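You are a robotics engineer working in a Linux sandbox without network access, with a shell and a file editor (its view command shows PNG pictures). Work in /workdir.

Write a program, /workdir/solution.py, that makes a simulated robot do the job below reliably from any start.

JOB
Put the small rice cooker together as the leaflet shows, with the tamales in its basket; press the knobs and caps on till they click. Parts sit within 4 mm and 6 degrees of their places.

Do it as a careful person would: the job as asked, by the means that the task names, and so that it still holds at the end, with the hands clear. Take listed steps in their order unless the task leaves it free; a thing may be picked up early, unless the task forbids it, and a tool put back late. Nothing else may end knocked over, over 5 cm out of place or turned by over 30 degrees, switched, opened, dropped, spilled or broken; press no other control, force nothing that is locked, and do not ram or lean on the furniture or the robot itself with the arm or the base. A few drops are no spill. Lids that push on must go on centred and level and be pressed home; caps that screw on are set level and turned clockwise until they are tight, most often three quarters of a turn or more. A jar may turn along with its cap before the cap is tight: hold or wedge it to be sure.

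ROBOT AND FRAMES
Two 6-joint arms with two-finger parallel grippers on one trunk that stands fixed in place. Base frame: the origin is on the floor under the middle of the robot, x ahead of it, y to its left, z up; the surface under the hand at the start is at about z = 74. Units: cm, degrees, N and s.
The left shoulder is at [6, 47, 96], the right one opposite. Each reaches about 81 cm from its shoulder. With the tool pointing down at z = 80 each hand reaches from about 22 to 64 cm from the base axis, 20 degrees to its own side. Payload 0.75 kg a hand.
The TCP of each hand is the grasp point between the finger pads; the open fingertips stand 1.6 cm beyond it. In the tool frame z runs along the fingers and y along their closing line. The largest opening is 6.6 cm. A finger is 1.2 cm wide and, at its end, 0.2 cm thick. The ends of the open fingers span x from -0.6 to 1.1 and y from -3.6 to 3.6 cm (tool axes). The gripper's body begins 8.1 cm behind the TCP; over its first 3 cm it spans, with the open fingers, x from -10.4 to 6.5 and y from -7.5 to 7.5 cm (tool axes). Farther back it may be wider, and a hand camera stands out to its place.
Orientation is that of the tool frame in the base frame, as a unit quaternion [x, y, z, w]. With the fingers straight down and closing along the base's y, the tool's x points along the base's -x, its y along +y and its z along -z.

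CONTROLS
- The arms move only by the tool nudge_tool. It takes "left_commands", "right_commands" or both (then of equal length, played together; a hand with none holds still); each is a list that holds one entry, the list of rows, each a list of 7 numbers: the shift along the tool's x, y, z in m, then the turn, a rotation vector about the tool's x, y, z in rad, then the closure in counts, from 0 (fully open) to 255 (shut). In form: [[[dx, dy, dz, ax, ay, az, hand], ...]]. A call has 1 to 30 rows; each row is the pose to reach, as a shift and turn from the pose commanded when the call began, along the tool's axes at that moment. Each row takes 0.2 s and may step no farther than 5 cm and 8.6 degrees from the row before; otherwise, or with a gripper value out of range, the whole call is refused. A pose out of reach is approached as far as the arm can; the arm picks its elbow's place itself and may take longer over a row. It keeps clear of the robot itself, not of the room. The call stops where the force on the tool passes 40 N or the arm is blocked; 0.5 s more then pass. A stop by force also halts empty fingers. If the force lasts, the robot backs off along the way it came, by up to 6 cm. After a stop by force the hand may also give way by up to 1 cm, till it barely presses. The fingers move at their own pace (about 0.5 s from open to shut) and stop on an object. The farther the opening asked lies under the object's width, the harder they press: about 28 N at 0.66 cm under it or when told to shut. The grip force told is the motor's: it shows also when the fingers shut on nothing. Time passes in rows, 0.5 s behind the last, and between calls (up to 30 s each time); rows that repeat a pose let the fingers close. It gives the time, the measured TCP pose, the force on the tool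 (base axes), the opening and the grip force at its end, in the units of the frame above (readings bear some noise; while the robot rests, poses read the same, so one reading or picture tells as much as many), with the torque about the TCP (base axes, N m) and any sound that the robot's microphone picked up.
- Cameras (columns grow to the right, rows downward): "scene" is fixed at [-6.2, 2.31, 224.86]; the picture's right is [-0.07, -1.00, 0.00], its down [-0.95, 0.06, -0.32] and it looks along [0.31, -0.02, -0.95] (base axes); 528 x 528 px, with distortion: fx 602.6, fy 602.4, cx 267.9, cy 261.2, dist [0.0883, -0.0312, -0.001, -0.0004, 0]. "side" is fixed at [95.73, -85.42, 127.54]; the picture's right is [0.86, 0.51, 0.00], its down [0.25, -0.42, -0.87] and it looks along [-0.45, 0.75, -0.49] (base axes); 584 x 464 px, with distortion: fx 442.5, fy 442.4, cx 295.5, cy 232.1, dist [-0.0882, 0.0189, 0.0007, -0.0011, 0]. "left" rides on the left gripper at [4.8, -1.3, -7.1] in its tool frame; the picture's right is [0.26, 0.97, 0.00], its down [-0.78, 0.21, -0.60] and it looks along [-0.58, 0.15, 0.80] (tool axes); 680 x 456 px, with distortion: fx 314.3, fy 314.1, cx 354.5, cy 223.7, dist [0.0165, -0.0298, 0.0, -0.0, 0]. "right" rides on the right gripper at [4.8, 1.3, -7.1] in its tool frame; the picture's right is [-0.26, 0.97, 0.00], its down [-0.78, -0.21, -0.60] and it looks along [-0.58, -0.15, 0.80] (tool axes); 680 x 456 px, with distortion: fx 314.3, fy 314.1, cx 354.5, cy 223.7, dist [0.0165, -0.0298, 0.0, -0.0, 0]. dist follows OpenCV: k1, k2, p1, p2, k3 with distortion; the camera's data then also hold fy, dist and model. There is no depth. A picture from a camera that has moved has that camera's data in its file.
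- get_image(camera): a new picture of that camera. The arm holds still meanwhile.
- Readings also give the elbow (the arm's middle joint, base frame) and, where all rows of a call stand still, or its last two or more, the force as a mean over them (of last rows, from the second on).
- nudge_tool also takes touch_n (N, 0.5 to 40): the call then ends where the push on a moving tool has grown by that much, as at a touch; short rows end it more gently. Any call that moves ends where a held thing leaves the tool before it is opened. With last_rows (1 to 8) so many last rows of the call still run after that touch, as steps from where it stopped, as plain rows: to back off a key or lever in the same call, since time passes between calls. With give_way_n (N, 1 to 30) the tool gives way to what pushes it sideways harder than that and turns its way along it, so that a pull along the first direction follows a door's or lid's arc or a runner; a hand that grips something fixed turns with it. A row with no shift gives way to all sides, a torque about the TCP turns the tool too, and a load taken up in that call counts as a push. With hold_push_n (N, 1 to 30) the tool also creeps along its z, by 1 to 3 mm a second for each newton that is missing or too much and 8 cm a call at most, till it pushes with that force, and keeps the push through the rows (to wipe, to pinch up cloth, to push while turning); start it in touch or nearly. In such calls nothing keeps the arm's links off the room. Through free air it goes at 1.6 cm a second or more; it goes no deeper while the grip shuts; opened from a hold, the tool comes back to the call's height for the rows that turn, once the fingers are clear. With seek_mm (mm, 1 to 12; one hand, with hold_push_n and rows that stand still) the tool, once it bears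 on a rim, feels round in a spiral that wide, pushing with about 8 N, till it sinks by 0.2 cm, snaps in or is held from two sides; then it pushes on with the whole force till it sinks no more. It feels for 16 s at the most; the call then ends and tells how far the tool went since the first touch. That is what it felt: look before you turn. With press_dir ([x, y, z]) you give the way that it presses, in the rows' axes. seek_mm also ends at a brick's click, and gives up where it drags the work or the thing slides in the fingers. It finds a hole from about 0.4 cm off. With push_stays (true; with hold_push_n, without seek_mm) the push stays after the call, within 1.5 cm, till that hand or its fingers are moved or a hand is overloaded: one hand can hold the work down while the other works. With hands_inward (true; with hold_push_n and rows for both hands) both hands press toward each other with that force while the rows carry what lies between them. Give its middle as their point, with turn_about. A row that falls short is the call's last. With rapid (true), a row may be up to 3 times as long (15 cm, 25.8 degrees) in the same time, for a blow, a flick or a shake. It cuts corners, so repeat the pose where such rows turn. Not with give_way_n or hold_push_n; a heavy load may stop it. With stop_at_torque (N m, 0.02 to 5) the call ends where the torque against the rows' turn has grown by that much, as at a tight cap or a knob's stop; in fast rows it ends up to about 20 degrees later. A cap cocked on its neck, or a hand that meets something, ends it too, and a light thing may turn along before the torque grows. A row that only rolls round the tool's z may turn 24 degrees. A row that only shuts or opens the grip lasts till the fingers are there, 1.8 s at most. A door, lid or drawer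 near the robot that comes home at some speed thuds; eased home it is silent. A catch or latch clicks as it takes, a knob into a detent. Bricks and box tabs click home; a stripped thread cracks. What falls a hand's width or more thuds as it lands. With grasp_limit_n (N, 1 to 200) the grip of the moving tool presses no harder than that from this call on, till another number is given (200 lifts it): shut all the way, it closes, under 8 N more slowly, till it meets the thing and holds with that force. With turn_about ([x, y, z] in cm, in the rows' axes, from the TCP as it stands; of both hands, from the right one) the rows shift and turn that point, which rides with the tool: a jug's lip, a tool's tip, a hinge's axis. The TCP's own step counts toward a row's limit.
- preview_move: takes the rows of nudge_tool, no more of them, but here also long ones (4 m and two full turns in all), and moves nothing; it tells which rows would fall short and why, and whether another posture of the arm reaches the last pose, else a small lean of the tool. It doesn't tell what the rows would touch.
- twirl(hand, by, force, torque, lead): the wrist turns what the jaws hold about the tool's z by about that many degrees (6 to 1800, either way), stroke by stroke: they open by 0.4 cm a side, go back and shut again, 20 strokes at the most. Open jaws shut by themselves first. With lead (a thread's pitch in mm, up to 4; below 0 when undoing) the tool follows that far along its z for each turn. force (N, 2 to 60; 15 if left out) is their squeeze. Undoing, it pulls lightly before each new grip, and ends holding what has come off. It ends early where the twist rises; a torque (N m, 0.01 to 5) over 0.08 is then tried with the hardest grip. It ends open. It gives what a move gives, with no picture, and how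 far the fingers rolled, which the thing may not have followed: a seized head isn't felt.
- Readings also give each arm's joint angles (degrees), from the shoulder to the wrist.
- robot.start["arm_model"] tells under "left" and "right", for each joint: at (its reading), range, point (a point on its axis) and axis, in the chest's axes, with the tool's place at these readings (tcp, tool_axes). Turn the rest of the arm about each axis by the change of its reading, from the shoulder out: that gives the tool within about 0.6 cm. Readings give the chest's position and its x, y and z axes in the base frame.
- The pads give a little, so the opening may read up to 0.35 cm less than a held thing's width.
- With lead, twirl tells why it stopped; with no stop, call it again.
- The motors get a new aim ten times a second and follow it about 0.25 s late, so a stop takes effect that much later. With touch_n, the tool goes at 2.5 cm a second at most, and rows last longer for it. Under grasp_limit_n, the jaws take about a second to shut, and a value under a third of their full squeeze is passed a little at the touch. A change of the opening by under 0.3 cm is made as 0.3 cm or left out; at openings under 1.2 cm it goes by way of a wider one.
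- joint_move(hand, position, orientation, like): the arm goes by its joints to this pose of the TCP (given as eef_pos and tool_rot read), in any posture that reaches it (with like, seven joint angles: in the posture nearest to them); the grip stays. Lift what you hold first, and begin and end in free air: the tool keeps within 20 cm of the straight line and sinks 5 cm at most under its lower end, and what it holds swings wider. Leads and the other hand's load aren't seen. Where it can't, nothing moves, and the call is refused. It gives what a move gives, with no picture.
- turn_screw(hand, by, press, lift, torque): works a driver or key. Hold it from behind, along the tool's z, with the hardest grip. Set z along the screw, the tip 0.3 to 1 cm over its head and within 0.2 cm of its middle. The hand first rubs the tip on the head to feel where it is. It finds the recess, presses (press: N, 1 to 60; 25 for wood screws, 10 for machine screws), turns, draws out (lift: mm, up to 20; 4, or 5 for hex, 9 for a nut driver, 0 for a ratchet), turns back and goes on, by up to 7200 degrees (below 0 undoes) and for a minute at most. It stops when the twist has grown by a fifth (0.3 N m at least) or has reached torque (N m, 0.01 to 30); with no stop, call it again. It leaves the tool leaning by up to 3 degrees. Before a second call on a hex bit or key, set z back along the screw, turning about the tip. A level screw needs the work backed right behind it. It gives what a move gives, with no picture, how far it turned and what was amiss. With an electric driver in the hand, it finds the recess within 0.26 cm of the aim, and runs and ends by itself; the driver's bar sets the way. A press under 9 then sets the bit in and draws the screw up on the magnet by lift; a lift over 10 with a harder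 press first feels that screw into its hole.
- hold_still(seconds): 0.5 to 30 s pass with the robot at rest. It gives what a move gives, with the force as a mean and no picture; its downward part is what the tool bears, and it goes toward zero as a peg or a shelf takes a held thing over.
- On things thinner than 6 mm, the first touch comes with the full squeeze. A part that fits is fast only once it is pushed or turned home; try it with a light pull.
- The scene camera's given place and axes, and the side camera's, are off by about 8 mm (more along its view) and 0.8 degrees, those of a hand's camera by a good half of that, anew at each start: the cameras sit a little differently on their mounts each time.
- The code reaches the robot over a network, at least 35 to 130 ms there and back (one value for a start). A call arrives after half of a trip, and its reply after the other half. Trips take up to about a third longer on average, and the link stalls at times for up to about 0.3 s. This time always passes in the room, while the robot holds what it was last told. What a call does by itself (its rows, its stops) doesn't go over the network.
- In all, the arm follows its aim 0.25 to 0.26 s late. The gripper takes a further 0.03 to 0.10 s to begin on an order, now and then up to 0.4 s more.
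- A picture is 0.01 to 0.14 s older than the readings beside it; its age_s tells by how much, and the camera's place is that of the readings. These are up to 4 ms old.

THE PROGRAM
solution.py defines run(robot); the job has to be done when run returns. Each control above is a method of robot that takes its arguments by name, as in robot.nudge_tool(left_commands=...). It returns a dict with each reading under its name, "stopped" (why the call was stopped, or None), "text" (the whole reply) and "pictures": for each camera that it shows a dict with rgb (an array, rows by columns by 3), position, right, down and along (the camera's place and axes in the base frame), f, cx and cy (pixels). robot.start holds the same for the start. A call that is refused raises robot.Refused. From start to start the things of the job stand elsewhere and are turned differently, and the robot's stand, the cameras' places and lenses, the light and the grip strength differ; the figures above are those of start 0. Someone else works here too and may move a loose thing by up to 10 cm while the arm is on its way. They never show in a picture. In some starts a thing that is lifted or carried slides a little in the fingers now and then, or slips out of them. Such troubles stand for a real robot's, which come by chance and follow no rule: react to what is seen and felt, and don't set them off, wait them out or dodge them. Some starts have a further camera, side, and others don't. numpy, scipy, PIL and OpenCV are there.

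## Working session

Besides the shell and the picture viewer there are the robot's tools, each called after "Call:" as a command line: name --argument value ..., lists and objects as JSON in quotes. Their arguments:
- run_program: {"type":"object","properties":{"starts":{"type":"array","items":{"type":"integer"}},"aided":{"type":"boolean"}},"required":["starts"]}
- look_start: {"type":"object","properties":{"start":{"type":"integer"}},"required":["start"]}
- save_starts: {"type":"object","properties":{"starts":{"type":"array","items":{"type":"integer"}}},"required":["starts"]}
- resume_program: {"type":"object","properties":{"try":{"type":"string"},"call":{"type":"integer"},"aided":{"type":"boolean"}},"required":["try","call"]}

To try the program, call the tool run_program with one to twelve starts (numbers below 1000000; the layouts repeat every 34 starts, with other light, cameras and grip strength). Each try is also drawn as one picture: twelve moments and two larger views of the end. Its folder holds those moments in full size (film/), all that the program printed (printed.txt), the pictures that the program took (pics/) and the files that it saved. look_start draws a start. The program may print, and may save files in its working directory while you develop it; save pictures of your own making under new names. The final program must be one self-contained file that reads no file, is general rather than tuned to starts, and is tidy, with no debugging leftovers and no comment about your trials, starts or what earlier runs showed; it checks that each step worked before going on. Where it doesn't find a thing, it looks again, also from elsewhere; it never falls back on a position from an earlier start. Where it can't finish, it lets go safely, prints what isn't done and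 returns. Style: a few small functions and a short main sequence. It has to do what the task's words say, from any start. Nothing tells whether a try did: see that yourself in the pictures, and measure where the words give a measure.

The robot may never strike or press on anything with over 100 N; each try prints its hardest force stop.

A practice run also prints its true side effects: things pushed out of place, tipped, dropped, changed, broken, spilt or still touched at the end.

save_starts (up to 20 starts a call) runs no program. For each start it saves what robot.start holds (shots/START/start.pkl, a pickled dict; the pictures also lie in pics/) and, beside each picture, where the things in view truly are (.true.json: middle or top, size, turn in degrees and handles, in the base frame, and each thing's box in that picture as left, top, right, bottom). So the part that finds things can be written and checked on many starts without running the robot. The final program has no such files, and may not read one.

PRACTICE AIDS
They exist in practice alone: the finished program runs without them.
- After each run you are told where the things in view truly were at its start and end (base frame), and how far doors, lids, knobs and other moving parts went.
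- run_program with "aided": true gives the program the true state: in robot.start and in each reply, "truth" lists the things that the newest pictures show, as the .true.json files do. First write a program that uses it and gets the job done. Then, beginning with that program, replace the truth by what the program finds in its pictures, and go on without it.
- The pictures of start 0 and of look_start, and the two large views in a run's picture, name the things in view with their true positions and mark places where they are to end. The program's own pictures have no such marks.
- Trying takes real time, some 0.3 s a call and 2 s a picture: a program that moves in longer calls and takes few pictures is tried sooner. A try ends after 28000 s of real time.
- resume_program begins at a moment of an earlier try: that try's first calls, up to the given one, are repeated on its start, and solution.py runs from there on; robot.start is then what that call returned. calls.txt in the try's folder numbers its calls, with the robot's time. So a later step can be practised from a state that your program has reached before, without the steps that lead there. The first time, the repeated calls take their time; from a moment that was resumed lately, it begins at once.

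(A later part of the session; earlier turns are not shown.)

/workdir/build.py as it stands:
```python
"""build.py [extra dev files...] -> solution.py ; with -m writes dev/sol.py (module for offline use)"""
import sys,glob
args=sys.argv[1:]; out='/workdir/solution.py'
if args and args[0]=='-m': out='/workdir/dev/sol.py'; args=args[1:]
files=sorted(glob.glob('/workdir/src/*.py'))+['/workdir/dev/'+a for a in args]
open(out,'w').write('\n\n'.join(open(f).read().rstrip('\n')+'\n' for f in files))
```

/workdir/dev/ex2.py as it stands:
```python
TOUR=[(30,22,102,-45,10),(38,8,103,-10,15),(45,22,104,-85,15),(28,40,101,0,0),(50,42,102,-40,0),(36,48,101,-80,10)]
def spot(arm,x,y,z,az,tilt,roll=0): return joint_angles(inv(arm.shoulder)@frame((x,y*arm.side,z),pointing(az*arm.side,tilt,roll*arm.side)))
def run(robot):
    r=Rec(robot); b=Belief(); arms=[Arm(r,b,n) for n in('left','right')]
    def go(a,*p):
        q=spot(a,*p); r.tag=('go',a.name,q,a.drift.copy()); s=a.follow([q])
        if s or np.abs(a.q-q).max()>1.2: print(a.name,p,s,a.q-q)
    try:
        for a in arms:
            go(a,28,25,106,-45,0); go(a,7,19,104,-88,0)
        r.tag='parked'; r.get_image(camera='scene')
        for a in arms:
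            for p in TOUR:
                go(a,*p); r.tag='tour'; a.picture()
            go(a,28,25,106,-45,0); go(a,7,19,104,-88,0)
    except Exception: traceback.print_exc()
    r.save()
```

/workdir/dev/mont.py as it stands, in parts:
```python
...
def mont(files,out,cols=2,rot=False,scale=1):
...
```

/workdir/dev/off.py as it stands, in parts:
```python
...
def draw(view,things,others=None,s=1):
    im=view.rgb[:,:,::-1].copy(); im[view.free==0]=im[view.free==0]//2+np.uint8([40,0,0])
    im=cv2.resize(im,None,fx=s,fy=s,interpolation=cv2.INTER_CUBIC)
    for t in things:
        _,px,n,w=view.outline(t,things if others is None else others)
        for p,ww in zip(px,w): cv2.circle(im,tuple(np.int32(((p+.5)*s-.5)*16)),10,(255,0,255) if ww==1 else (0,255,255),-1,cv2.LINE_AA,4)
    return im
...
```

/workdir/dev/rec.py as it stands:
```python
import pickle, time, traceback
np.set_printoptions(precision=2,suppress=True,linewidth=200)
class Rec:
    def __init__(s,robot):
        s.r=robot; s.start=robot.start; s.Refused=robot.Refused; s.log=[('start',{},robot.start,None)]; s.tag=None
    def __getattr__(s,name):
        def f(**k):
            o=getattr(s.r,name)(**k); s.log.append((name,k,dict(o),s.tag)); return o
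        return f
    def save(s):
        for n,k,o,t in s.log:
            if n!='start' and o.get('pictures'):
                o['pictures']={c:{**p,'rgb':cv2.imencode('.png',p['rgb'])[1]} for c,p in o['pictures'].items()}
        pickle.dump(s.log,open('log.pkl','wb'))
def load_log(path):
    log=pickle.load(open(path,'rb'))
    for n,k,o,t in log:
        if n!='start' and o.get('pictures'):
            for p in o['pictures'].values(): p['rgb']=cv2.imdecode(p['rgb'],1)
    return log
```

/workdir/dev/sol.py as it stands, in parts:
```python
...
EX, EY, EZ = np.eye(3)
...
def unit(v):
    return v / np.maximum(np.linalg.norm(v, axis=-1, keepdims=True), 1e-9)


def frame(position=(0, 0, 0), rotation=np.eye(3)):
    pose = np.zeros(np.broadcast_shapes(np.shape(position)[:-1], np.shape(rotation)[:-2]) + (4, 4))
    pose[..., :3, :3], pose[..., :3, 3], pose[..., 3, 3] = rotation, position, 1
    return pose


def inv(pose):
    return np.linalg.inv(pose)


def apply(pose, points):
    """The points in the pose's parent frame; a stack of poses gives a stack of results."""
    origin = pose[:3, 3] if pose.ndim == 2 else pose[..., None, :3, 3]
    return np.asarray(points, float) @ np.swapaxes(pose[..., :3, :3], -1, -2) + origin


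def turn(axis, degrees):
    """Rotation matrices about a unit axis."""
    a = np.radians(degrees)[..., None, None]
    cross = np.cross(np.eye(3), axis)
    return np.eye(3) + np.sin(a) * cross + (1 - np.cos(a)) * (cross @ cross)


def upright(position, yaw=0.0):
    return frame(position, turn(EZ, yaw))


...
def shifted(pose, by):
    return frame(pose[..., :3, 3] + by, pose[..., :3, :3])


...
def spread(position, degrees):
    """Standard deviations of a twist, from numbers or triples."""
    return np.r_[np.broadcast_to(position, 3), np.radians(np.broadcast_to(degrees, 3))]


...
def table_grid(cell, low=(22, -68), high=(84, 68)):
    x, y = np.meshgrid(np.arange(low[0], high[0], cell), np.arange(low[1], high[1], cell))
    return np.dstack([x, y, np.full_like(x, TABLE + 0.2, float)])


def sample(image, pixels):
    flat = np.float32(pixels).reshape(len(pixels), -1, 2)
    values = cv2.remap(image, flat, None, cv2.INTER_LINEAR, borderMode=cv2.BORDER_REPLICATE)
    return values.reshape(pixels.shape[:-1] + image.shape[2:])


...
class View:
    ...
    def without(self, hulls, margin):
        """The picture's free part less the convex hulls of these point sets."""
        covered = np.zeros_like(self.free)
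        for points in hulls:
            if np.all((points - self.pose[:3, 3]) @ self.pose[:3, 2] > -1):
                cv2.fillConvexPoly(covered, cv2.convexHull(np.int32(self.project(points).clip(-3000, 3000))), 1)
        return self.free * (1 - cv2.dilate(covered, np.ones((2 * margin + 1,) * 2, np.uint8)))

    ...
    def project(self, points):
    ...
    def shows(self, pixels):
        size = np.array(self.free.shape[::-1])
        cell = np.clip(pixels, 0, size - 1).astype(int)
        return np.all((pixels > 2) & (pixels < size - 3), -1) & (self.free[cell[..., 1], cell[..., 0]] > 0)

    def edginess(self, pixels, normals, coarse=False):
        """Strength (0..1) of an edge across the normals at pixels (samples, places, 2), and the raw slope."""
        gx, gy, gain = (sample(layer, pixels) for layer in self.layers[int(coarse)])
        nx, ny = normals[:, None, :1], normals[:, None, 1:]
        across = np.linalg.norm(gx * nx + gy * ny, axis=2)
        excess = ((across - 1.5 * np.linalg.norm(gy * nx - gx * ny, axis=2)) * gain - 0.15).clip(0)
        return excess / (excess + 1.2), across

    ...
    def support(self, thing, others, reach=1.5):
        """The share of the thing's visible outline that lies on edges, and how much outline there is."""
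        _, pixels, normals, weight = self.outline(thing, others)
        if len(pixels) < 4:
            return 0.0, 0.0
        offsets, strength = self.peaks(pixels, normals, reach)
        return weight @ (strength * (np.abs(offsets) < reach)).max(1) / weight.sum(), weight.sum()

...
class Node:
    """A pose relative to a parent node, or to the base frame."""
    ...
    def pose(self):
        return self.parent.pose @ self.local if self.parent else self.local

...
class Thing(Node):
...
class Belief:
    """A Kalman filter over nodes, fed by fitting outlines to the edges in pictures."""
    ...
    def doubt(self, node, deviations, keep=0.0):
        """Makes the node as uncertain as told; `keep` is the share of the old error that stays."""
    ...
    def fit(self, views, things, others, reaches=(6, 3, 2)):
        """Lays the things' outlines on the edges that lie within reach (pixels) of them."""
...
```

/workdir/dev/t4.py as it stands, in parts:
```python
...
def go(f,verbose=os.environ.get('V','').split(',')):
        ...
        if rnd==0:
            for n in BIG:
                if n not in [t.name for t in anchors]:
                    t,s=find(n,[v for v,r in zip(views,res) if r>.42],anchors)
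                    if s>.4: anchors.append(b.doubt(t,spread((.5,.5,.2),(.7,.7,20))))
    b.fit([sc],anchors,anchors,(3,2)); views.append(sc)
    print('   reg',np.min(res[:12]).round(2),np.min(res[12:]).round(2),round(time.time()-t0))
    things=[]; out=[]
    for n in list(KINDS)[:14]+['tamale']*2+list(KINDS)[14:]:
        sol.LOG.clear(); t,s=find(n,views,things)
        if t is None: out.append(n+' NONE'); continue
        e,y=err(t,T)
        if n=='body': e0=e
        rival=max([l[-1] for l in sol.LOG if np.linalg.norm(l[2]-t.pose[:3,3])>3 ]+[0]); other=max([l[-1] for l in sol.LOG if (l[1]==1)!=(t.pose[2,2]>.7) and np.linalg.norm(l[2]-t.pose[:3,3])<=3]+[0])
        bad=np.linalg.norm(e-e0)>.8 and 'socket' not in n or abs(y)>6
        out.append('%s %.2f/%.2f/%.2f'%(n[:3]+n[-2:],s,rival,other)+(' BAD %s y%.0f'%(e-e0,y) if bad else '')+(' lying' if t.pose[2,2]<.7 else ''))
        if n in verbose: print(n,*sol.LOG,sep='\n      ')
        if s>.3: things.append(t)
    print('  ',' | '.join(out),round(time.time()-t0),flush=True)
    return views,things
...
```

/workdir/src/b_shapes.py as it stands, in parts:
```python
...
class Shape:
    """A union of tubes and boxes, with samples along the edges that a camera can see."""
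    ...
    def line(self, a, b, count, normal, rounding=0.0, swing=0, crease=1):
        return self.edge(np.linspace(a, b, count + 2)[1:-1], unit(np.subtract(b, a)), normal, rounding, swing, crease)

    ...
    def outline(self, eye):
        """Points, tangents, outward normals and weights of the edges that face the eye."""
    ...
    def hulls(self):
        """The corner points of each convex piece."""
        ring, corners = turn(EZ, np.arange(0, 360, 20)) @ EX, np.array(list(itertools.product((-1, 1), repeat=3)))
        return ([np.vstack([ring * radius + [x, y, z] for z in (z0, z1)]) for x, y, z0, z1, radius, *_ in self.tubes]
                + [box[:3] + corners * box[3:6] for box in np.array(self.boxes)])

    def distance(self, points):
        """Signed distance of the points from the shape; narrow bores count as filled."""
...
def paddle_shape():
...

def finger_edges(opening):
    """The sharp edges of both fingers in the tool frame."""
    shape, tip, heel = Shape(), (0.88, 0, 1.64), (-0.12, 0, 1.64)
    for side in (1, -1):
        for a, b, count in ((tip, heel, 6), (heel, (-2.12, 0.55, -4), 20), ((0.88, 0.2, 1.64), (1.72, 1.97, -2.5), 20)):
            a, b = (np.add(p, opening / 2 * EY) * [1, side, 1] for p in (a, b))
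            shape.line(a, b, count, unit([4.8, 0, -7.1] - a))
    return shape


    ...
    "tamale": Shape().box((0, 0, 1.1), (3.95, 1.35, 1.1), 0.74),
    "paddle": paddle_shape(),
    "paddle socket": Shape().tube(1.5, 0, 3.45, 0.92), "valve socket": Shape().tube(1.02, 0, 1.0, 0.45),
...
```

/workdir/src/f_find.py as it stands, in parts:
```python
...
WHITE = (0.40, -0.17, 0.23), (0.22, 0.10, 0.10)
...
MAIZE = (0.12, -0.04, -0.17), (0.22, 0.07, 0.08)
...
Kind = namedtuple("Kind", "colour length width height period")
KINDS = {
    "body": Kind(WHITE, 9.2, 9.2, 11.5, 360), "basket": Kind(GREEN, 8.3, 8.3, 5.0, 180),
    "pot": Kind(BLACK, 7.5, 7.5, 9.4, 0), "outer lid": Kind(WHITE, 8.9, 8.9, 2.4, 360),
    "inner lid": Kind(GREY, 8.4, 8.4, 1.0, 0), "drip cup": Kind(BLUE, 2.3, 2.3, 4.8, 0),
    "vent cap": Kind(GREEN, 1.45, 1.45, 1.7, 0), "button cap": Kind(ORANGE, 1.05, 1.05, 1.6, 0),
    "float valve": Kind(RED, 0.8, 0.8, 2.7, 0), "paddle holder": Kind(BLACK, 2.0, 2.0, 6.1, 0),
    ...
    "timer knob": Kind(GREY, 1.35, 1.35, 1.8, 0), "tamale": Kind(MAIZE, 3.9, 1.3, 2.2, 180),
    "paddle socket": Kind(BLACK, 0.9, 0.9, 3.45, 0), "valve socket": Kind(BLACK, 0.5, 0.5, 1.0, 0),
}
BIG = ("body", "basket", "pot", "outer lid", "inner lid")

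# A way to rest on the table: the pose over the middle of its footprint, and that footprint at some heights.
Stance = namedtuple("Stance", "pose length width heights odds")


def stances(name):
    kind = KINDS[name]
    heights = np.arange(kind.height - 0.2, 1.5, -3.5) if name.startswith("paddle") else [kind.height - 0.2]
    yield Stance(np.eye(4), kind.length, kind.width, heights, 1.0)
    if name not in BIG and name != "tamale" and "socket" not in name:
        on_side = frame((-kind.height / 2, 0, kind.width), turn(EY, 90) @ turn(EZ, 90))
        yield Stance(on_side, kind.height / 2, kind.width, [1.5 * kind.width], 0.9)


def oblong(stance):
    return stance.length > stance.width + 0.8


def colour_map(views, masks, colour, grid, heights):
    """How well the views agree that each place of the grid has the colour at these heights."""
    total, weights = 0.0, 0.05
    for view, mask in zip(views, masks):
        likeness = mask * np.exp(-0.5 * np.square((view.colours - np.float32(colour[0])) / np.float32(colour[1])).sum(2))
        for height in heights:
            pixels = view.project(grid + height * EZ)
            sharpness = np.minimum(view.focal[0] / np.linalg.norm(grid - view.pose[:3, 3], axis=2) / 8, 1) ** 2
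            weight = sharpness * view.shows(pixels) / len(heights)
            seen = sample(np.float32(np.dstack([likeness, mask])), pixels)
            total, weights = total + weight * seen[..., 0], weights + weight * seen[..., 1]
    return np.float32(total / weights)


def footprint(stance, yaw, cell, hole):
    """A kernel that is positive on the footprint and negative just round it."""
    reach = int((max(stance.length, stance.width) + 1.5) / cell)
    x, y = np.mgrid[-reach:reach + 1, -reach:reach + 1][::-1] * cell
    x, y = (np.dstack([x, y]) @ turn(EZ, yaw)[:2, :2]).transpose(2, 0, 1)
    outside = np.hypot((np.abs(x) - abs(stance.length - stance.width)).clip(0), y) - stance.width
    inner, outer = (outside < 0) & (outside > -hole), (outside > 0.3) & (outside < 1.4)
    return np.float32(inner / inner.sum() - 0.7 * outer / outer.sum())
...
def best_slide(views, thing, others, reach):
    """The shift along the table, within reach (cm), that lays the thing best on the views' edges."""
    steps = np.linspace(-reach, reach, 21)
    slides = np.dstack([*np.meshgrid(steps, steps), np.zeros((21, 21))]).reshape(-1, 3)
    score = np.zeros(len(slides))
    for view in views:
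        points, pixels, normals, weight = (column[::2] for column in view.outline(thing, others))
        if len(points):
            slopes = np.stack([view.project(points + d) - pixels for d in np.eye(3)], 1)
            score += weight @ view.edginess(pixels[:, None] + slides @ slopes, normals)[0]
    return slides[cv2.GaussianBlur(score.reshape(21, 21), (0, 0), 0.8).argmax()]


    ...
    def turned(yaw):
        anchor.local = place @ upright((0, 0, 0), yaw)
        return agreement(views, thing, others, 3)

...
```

View /workdir/v/a.png

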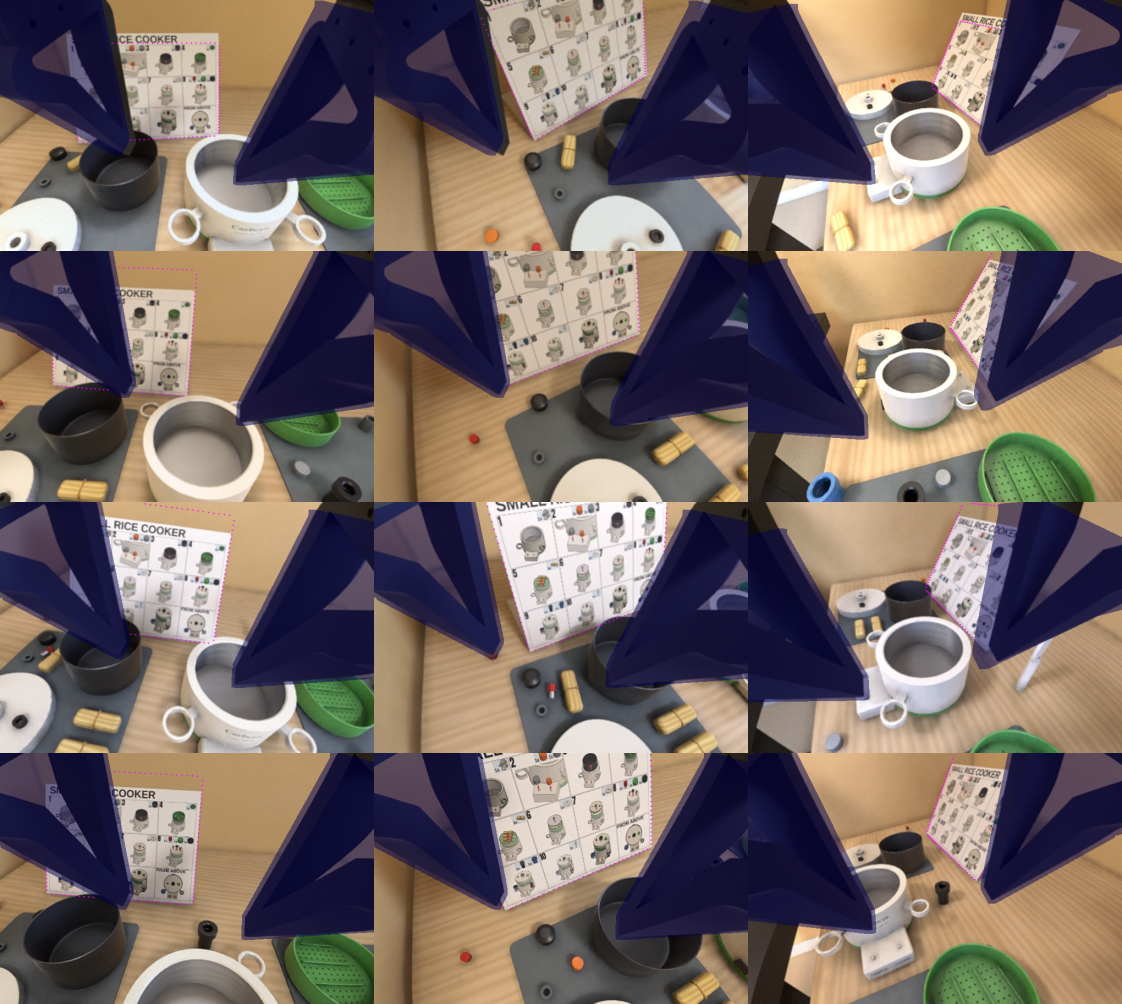

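```bash
cd /workdir/src; python - <<'E'
s=open('b_shapes.py').read()
s=s.replace('''def finger_edges(''','''def leaflet_shape():
    shape, corners = Shape(), np.array([(0, -21.1, 0), (0, 21.1, 0), (0, 21.1, 30), (0, -21.1, 30)])
    shape.boxes.append((0.3, 0, 15, 0.3, 21.1, 15, 0.15))
    for a, b in zip(corners, np.roll(corners, 1, 0)):
        shape.line(a, b, 30, unit(a + b - 30 * EZ), 0.01, 90, 0)
    return shape


def finger_edges(''').replace('"paddle": paddle_shape(),','"paddle": paddle_shape(), "leaflet": leaflet_shape(),')
open('b_shapes.py','w').write(s)
s=open('f_find.py').read()
s=s[:s.index('BIG = (')]+'''BIG = ("body", "basket", "pot", "outer lid", "inner lid")
FIXTURES = ("leaflet", "paddle socket", "valve socket")
WHOLE_TABLE = (22, -68), (84, 68)

# A way to rest on the table: the pose over the middle of its footprint, that footprint at some heights,
# the turns that have to be tried, and how likely it is.
Stance = namedtuple("Stance", "pose length width heights yaws odds")


def stances(name):
    kind = KINDS[name]
    if name == "leaflet":
        return [Stance(frame(rotation=turn(EY, 28.6)), 0, 0, [10], np.arange(-10, 11, 5), 1.0)]
    heights = np.arange(kind.height - 0.2, 1.5, -3.5) if name.startswith("paddle") else [kind.height - 0.2]
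    standing = Stance(np.eye(4), kind.length, kind.width, heights, np.arange(0, kind.period + 1e-3, 10), 1.0)
    on_side = frame((-kind.height / 2, 0, kind.width), turn(EY, 90) @ turn(EZ, 90))
    lying = Stance(on_side, kind.height / 2, kind.width, [1.5 * kind.width], np.arange(0, 360, 15), 0.9)
    return [standing] if name in (*BIG, *FIXTURES, "tamale") else [standing, lying]


def oblong(stance):
    return stance.length > stance.width + 1


def colour_maps(views, masks, colour, grid, heights):
    """For each place of the grid: how much the views see the colour at these heights, and how much they see."""
    sums = 0.0
    for view, mask in zip(views, masks):
        misfit = np.square((view.colours - np.float32(colour[0])) / np.float32(colour[1])).sum(2)
        layers = np.float32(np.dstack([mask * np.exp(-0.5 * misfit), mask]))
        sharpness = np.minimum(view.focal[0] / np.linalg.norm(grid - view.pose[:3, 3], axis=2) / 8, 1) ** 2
        for height in heights:
            pixels = view.project(grid + height * EZ)
            sums += sample(layers, pixels) * (sharpness * view.shows(pixels) / sum(len(heights) for _ in views))[..., None]
    return np.float32(sums)


def contrast(maps, stance, yaw, cell, wall):
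    """How much more of the colour lies on the footprint than just round it, wherever it is laid."""
    reach = int((max(stance.length, stance.width) + 1.5) / cell)
    x, y = (np.dstack(np.mgrid[-reach:reach + 1, -reach:reach + 1][::-1] * cell) @ turn(EZ, yaw)[:2, :2]).transpose(2, 0, 1)
    outside = np.hypot((np.abs(x) - abs(stance.length - stance.width)).clip(0), y) - stance.width
    inner, outer = (cv2.filter2D(maps, -1, np.float32(zone / zone.sum()))
                    for zone in ((outside < 0) & (outside > -wall), (outside > 0.3) & (outside < 1.4)))
    return inner[..., 0] / (inner[..., 1] + 0.02) - 0.8 * outer[..., 0] / (outer[..., 1] + 0.005)


def coloured_places(name, stance, views, masks, area):
    """The places whose colours look most like the thing."""
    cell = 0.6 if name in BIG else 0.35
    grid = table_grid(cell, *area)
    maps = colour_maps(views, masks, KINDS[name].colour, grid, stance.heights)
    yaws = np.arange(0, 180, 10 if oblong(stance) else 180)
    scores = np.array([contrast(maps, stance, yaw, cell, 1.5 if name == "body" else 99) for yaw in yaws])
    best = scores.max(0)
    for _ in range(3 if name in BIG else 10):
        spot = np.unravel_index(best.argmax(), best.shape)
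        if best[spot] > max(0.03, 0.25 * scores.max()):
            for reverse in (0, 180) if oblong(stance) and stance.odds < 1 else (0,):
                yield upright(grid[spot], yaws[scores[:, spot[0], spot[1]].argmax()] + reverse)
        best[np.linalg.norm(grid - grid[spot], axis=2) < max(3, stance.length)] = 0


class Guess:
    """A thing put on trial at some place, with the views that show that place best."""

    def __init__(self, name, stance, place, views, others):
        self.stance, self.anchor, self.large = stance, Node(place), name in BIG or name == "leaflet"
        self.thing, middle = Thing(name, stance.pose, self.anchor), place[:3, 3] + EZ * stance.heights[0] / 2
        self.views = sorted((view for view in views if view.shows(view.project(middle))),
                            key=lambda view: np.linalg.norm(view.pose[:3, 3] - middle) / view.focal[0])[:5]
        self.others = [other for other in others if np.linalg.norm(other.pose[:3, 3] - middle) < 25]
        self.score = self.slide(3.5 if self.large else 2.1, 21)

    def slide(self, reach, count):
        """Moves along the table to where the edges fit best, and tells how well they do."""
        steps = np.linspace(-reach, reach, count)
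        slides = np.dstack([*np.meshgrid(steps, steps), np.zeros((count, count))]).reshape(-1, 3)
        score, amount = np.zeros(len(slides)), 4
        for view in self.views:
            points, pixels, normals, weight = (column[::2] for column in view.outline(self.thing, self.others))
            if len(points):
                slopes = np.stack([view.project(points + d) - pixels for d in np.eye(3)], 1)
                score += weight @ view.edginess(pixels[:, None] + slides @ slopes, normals, self.large and reach > 3)[0]
                amount += weight.sum()
        score = cv2.GaussianBlur(score.reshape(count, count), (0, 0), 0.7)
        self.anchor.local = shifted(self.anchor.local, slides[score.argmax()])
        return score.max() / amount

    def settle(self, reaches):
        belief = Belief()
        belief.doubt(self.anchor, spread((0.6, 0.6, 0.2), looseness(self.thing.name) / (1 if len(self.views) > 1 else 3)))
        belief.fit(self.views, [self.thing], self.others, reaches)

    def refine(self):
        self.settle((7, 4) if self.large else (4,))
        place, turns = self.anchor.local, []
        for yaw in [0] if oblong(self.stance) or self.thing.name == "leaflet" else self.stance.yaws:
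            self.anchor.local = place @ upright((0, 0, 0), yaw)
            turns.append((self.slide(0, 1) if self.large else self.slide(1, 11), self.anchor.local))
        self.anchor.local = max(turns, key=lambda option: option[0])[1]
        self.settle((5, 3, 2))
        middle = apply(self.thing.pose, [[0, 0, min(KINDS[self.thing.name].height / 2, 3)]])
        apart = all(other.shape.distance(apply(inv(other.pose), middle))[0] > 0 for other in self.others)
        self.score = apart * self.stance.odds * agreement(self.views, self.thing, self.others)
        return self


def agreement(views, thing, others):
    """The share of the thing's outline that lies on edges, over the views; little outline counts for less."""
    shares, amounts = np.array([view.support(thing, others) for view in views] + [(0, 8)]).T
    return shares @ amounts / amounts.sum()


def looseness(name):
    """How far a thing may tilt (degrees) where it lies on the edge of a mat, and how far it may be turned."""
    return np.array([1, 1, 0]) * min(6, 9 / KINDS[name].length) + [0, 0, 10]


def find(name, views, others, area=WHOLE_TABLE, everywhere=False):
    """The best guess for a thing that is none of the others, and its score. Goes by colour, or tries everywhere."""
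    masks = [view.without([apply(other.pose, hull) for other in others for hull in other.shape.hulls()], 2)
             for view in views]
    best, score = None, 0.0
    for stance in stances(name):
        if everywhere:
            spots = table_grid(7 if name in BIG or name == "leaflet" else 4, *area).reshape(-1, 3)
            places = [upright(spot, yaw) for spot in spots for yaw in (stance.yaws if name == "leaflet" else [0])]
        else:
            places = coloured_places(name, stance, views, masks, area)
        guesses = sorted((Guess(name, stance, place, views, others) for place in places), key=lambda guess: -guess.score)
        for guess in guesses[:4]:
            if guess.views and score < 0.52 and guess.refine().score > score:
                best, score = Thing(name, guess.thing.pose), guess.score
            LOG.append((name, stance.odds, guess.thing.pose[:3, 3], guess.score))
        if score >= 0.52 or everywhere:
            break
    return best, score


LOG = []
'''
s=s.replace('''    "paddle socket": Kind''','''    "leaflet": Kind(WHITE, 21, 21, 30, 360),
    "paddle socket": Kind''').replace("sum(len(heights) for _ in views)","len(heights) / len(views)")
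open('f_find.py','w').write(s)
s=open('../dev/t4.py').read()
s=s.replace("list(KINDS)[:14]+['tamale']*2+list(KINDS)[14:]","list(BIG)+['leaflet']+list(KINDS)[5:14]+['tamale']*2+list(FIXTURES[1:])").replace("t,s=find(n,views,things)","t,s=find(n,views,things) if n!='leaflet' else find(n,views,things,((64,-36),(86,50)),True)").replace("'socket' not in n","n not in FIXTURES")
s=s.replace("out.append('%s %.2f/%.2f/%.2f'%(n[:3]+n[-2:],s,rival,other)","out.append('%s %.2f'%(n[:3]+n[-2:],s)+('/%.2f'%rival if rival>s-.15 and n!='tamale' else '')")
open('../dev/t4.py','w').write(s)
E
cd ..; python build.py -m rec.py ex2.py; cd dev; export OMP_NUM_THREADS=1; python t4.py ../runs/008_start{36,40,44,48} > o1 2>&1 & python t4.py ../runs/008_start{59,61,66,68} > o2 2>&1; wait; cat o1 o2 | grep -v '^008'
```

```text
   reg 0.0 0.46 8
   boddy 0.65 | baset 0.70 | potot 0.63 | outid 0.59 | innid 0.55 | leaet 0.78 | driup 0.59 | venap 0.36 | butap 0.71 | flove 0.46 | pader 0.66 | lidob 0.56 | padle 0.56 | timob 0.56 | tamle 0.66 | tamle 0.67 | tamale NONE | padet 0.56 | valet 0.64 16
   reg 0.62 0.61 5
   boddy 0.70 | baset 0.61 | potot 0.67 | outid 0.65 | innid 0.56 | leaet 0.77 | driup 0.66 | venap 0.70 | butap 0.55 | flove 0.48 | pader 0.67 | lidob 0.61 | padle 0.55 | timob 0.60 | tamle 0.62 | tamle 0.66 | tamle 0.43 | padet 0.56 | valet 0.61 13
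   reg 0.55 0.53 5
   boddy 0.54 BAD [0. 0. 0.] y-94 | baset 0.70 | potot 0.61 | outid 0.67 | innid 0.51 | leaet 0.72 | driup 0.57 | venap 0.69 | butap 0.60 | flove 0.50 | pader 0.68 | lidob 0.58 | padle 0.40/0.26 | timob 0.50 | tamle 0.73 | tamle 0.63 | tamle 0.63 | padet 0.62 | valet 0.57 16
   reg 0.55 0.55 5
   boddy 0.70 | baset 0.59 | potot 0.68 | outid 0.65 | innid 0.49 | leaet 0.80 | driup 0.62 | venap 0.70 | butap 0.58 | flove 0.46 | pader 0.69 | lidob 0.56 | padle 0.42 lying | timob 0.63 | tamle 0.67 | tamle 0.64 | tamle 0.42 | padet 0.66 | valet 0.64 14
   reg 0.55 0.54 5
   boddy 0.70 | baset 0.72 | potot 0.59 | outid 0.69 | innid 0.51 | leaet 0.74 | driup 0.61 | venap 0.48 | butap 0.45 | flove 0.25 lying | pader 0.64 | lidob 0.49 | padle 0.47 | timob 0.55 | tamle 0.60 | tamle 0.58 | tamle 0.54 | padet 0.55 | valet 0.23/0.22 16
   reg 0.32 0.2 6
   boddy 0.58 BAD [0. 0. 0.] y165 | baset 0.63 | potot 0.62 | outid 0.75 | innid 0.41 | leaet 0.65 | driup 0.52 | venap 0.53 | butap 0.66 | flove 0.49 | pader 0.58 | lidob 0.60 | padle 0.39/0.32 lying | timob 0.46 | tamle 0.69 | tamle 0.56 | tamle 0.44 | padet 0.52 | valet 0.59 18
   reg 0.54 0.54 5
   boddy 0.68 | baset 0.65 | potot 0.60 | outid 0.69 | innid 0.56 | leaet 0.67 | driup 0.58 | venap 0.70 | butap 0.58 | flove 0.60 | pader 0.68 | lidob 0.58 | padle 0.44 lying | timob 0.64 | tamle 0.57 | tamle 0.55 | tamle 0.47 | padet 0.60 | valet 0.60 15
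   reg 0.56 0.56 4
   boddy 0.51 BAD [0. 0. 0.] y-169 | baset 0.71 | potot 0.72 | outid 0.66 | innid 0.52 | leaet 0.68 | driup 0.60 | venap 0.65 | butap 0.69 | flove 0.50 | pader 0.65 | lidob 0.48/0.35 | padle 0.46 | timob 0.57 | tamle 0.71 | tamle 0.68 | tamle 0.57 | padet 0.60 | valet 0.55 15
```

```bash
cd /workdir/src; python - <<'E'
s=open('f_find.py').read()
s=s.replace('''np.arange(0, kind.period + 1e-3, 10), 1.0)''','''yaws, 1.0)''').replace('''    standing = Stance(''','''    yaws = np.arange(0, kind.period + 1e-3, 4 if name in BIG else 12)
    standing = Stance(''')
s=s.replace('''        """Moves along the table to where the edges fit best, and tells how well they do."""''','''        """Moves along the table to where the edges fit best, and tells how much speaks for that place."""''')
s=s.replace('''        score, amount = np.zeros(len(slides)), 4
''','''        score = np.zeros(len(slides))
''').replace('''normals, self.large and reach > 3)[0]
                amount += weight.sum()
''','''normals, self.large)[0] - 0.2 * weight.sum()
''').replace("return score.max() / amount","return score.max()")
s=s.replace('''            if guess.views and score < 0.52 and guess.refine().score > score:
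                best, score = Thing(name, guess.thing.pose), guess.score
            LOG.append(''','''            if guess.views and score < 0.52 and guess.refine().score > score:
                best, score = Thing(name, guess.thing.pose), guess.score
            if guess.score<1 and score<.52 or guess.score==score: LOG.append(''')
open('f_find.py','w').write(s)
E
cd ..; python build.py -m rec.py ex2.py; cd dev; export OMP_NUM_THREADS=1; V=tamale python t4.py ../runs/008_start{44,36} > o1 2>&1 & V="float valve" python t4.py ../runs/008_start{59,61,68} > o2 2>&1; wait; cat o1 o2 | grep -v '^008'| sed 's/np.float..//g; s/array//g' | sed -E 's/([0-9]\.[0-9]{2})[0-9]+/\1/g'
cat > t5.py <<'E'
from off import *
import t4
views,things=t4.go('../runs/008_start36/log.pkl')
T=[t for t in things if t.name!='tamale']; T+=[t for t in things if t.name=='tamale'][:2]
masks=[view.without([apply(other.pose, hull) for other in T for hull in other.shape.hulls()], 2) for view in views]
m=colour_maps(views,masks,MAIZE,table_grid(.35,*WHOLE_TABLE),[2.])
c=contrast(m,stances('tamale')[0],90,.35,99)
mont([np.uint8(np.dstack([x]*3).clip(0,1)*255).transpose(1,0,2)[::-1,::-1] for x in (m[...,0]/(m[...,1]+.02),m[...,1],c)],'../v/a.png',3)
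E
python t5.py >/dev/null
```

```text
   reg 0.47 0.46 6
tamale
      ('tamale', 1.0, ([39.6 , 23.89, 74.23]), (0.62))
tamale
      ('tamale', 1.0, ([34.42, 23.94, 74.35]), (0.72))
tamale
      ('tamale', 1.0, ([44.65, 23.96, 74.31]), (0.60))
   boddy 0.64 | baset 0.71 | potot 0.61 | outid 0.67 | innid 0.51 | leaet 0.73 | driup 0.59 | venap 0.69 | butap 0.59 | flove 0.50 | pader 0.69 | lidob 0.58 | padle 0.41/0.34 | timob 0.54 | tamle 0.62 | tamle 0.73 | tamle 0.60 | padet 0.62 | valet 0.55 17
   reg 0.0 0.46 6
tamale
      ('tamale', 1.0, ([38.05, 23.35, 74.32]), (0.65))
tamale
      ('tamale', 1.0, ([32.91, 23.35, 74.44]), (0.67))
tamale
      ('tamale', 1.0, ([30.35, 20.73, 74.38]), (0.32))
      ('tamale', 1.0, ([24.5, 20.6, 74.2]), (0.0))
      ('tamale', 1.0, ([27.3 , 25.99, 74.19]), (0.27))
      ('tamale', 1.0, ([23.75, 18.1 , 74.2 ]), (0.0))
   boddy 0.66 | baset 0.69 | potot 0.63 | outid 0.59 | innid 0.54 | leaet 0.81 | driup 0.60 | venap 0.36 | butap 0.70 | flove 0.45 | pader 0.67 | lidob 0.56 | padle 0.56 | timob 0.53 | tamle 0.66 | tamle 0.67 | tamle 0.33 BAD [ 2.49 -2.57  0.04] y-89 | padet 0.56 | valet 0.64 15
   reg 0.52 0.52 5
float valve
      ('float valve', 1.0, ([55.33, 39.16, 73.89]), (0.19))
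      ('float valve', 0.9, ([54.6 , 39.12, 74.93]), (0.25))
   boddy 0.70 | baset 0.72 | potot 0.59 | outid 0.69 | innid 0.51 | leaet 0.74 | driup 0.61 | venap 0.48 | butap 0.45 | flove 0.26 lying | pader 0.64 | lidob 0.49 | padle 0.47 | timob 0.55 | tamle 0.54 | tamle 0.60 | tamle 0.58 | padet 0.55 | valet 0.22/0.20 18
   reg 0.29 0.29 13
float valve
      ('float valve', 1.0, ([66.57, 45.09, 74.18]), (0.49))
      ('float valve', 0.9, ([66.42, 44.75, 74.93]), (0.15))
   boddy 0.64 | baset 0.65 | potot 0.62 | outid 0.74 | innid 0.58 | leaet 0.58 | driup 0.52 | venap 0.72 | butap 0.64 | flove 0.49 | pader 0.49 | lidob 0.60 | padle 0.51 lying | timob 0.49 | tamle 0.69 | tamle 0.55 | tamle 0.43 | padet 0.64 | valet 0.58 25
   reg 0.51 0.51 8
float valve
      ('float valve', 1.0, ([64.01, 36.93, 73.85]), (0.49))
      ('float valve', 0.9, ([62.42, 36.5 , 75.4 ]), (0.27))
   boddy 0.66 | baset 0.68 | potot 0.72 | outid 0.66 | innid 0.53 | leaet 0.68 | driup 0.59 | venap 0.64 | butap 0.69 | flove 0.49 | pader 0.66 | lidob 0.48/0.35 | padle 0.46 | timob 0.57 | tamle 0.71 | tamle 0.68 | tamle 0.57 | padet 0.60 | valet 0.56 19
```

View /workdir/v/a.png

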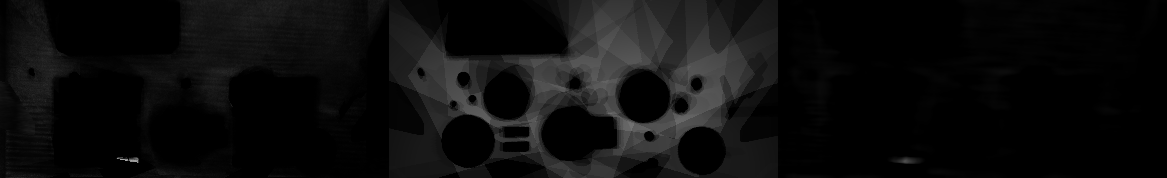

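```bash
cd /workdir/src; python - <<'E'
s=open('f_find.py').read()
s=s.replace('''                score += weight @ view.edginess(pixels[:, None] + slides @ slopes, normals, self.large)[0] - 0.2 * weight.sum()
''','''                coarse = self.large and np.abs(slopes[0]).max() > 5
                score += weight @ (view.edginess(pixels[:, None] + slides @ slopes, normals, coarse)[0] - 0.2)
''')
open('f_find.py','w').write(s)
E
cd ..; python build.py -m rec.py ex2.py; cd dev; export OMP_NUM_THREADS=1; python t4.py ../runs/008_start{44,61,68} > o1 2>&1 &
cat > t5.py <<'E'
from off import *
import t4
views,things=t4.go('../runs/008_start59/log.pkl')
c=np.array([55.4,39,75.2]); out=[]
t,s=find('float valve',views,[t for t in things if 'valve' not in t.name])
for v in views:
    p=v.project(c)
    if v.shows(p):
        p=np.int32(p); im=draw(v,[t],things,4); out.append(np.pad(im,((200,200),(200,200),(0,0)))[p[1]*4+100:p[1]*4+300,p[0]*4+100:p[0]*4+300])
mont(out,'../v/a.png',6)
E
python t5.py; wait; cat o1
```

```text
008_start59/ body 0.69 e0.6 y1 | baske 0.71 e1.0 y3 | pot 0.65 e0.7 y0 | outer 0.70 e0.5 y0 | inner 0.55 e1.1 y0 1
   reg 0.55 0.54 6
   boddy 0.70 | baset 0.72 | potot 0.59 | outid 0.69 | innid 0.51 | leaet 0.74 | driup 0.61 | venap 0.49 | butap 0.44 | flove 0.25 lying | pader 0.64 | lidob 0.49 | padle 0.48 | timob 0.55 | tamle 0.54 | tamle 0.60 | tamle 0.58 | padet 0.55 | valet 0.32/0.23 19
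008_start44/ body 0.66 e2.2 y-1 | baske 0.70 e2.2 y6 | pot 0.58 e2.8 y0 | outer 0.73 e3.0 y-1 | inner 0.49 e2.0 y0 1
   reg 0.55 0.54 6
   boddy 0.64 | baset 0.70 | potot 0.61 | outid 0.67 | innid 0.51 | leaet 0.74 | driup 0.58 | venap 0.69 | butap 0.60 | flove 0.50 | pader 0.69 | lidob 0.58 | padle 0.40/0.32 | timob 0.50 | tamle 0.63 | tamle 0.73 | tamle 0.63 | padet 0.62 | valet 0.32/0.26 18
008_start61/ body 0.62 e0.9 y1 | baske 0.65 e1.1 y3 | pot 0.62 e1.0 y0 | outer 0.81 e1.1 y1 | inner 0.53 e1.3 y0 1
   reg 0.57 0.56 6
   boddy 0.72 | baset 0.76 | potot 0.61 | outid 0.74 | innid 0.56 | leaet 0.71 | driup 0.59 | venap 0.73 | butap 0.64 | flove 0.49 | pader 0.66 | lidob 0.61 | padle 0.49/0.34 lying | timob 0.58 | tamle 0.69 | tamle 0.55 | tamle 0.46 | padet 0.65 | valet 0.58 16
008_start68/ body 0.66 e1.0 y-0 | baske 0.68 e1.0 y5 | pot 0.58 e1.0 y0 | outer 0.67 e1.0 y1 | inner 0.55 e1.1 y0 1
   reg 0.56 0.56 5
   boddy 0.68 | baset 0.71 | potot 0.72 | outid 0.66 | innid 0.52 | leaet 0.68 | driup 0.60 | venap 0.65 | butap 0.69 | flove 0.50 | pader 0.66 | lidob 0.48/0.34 | padle 0.46/0.33 | timob 0.57 | tamle 0.71 | tamle 0.68 | tamle 0.57 | padet 0.60 | valet 0.56 15
```

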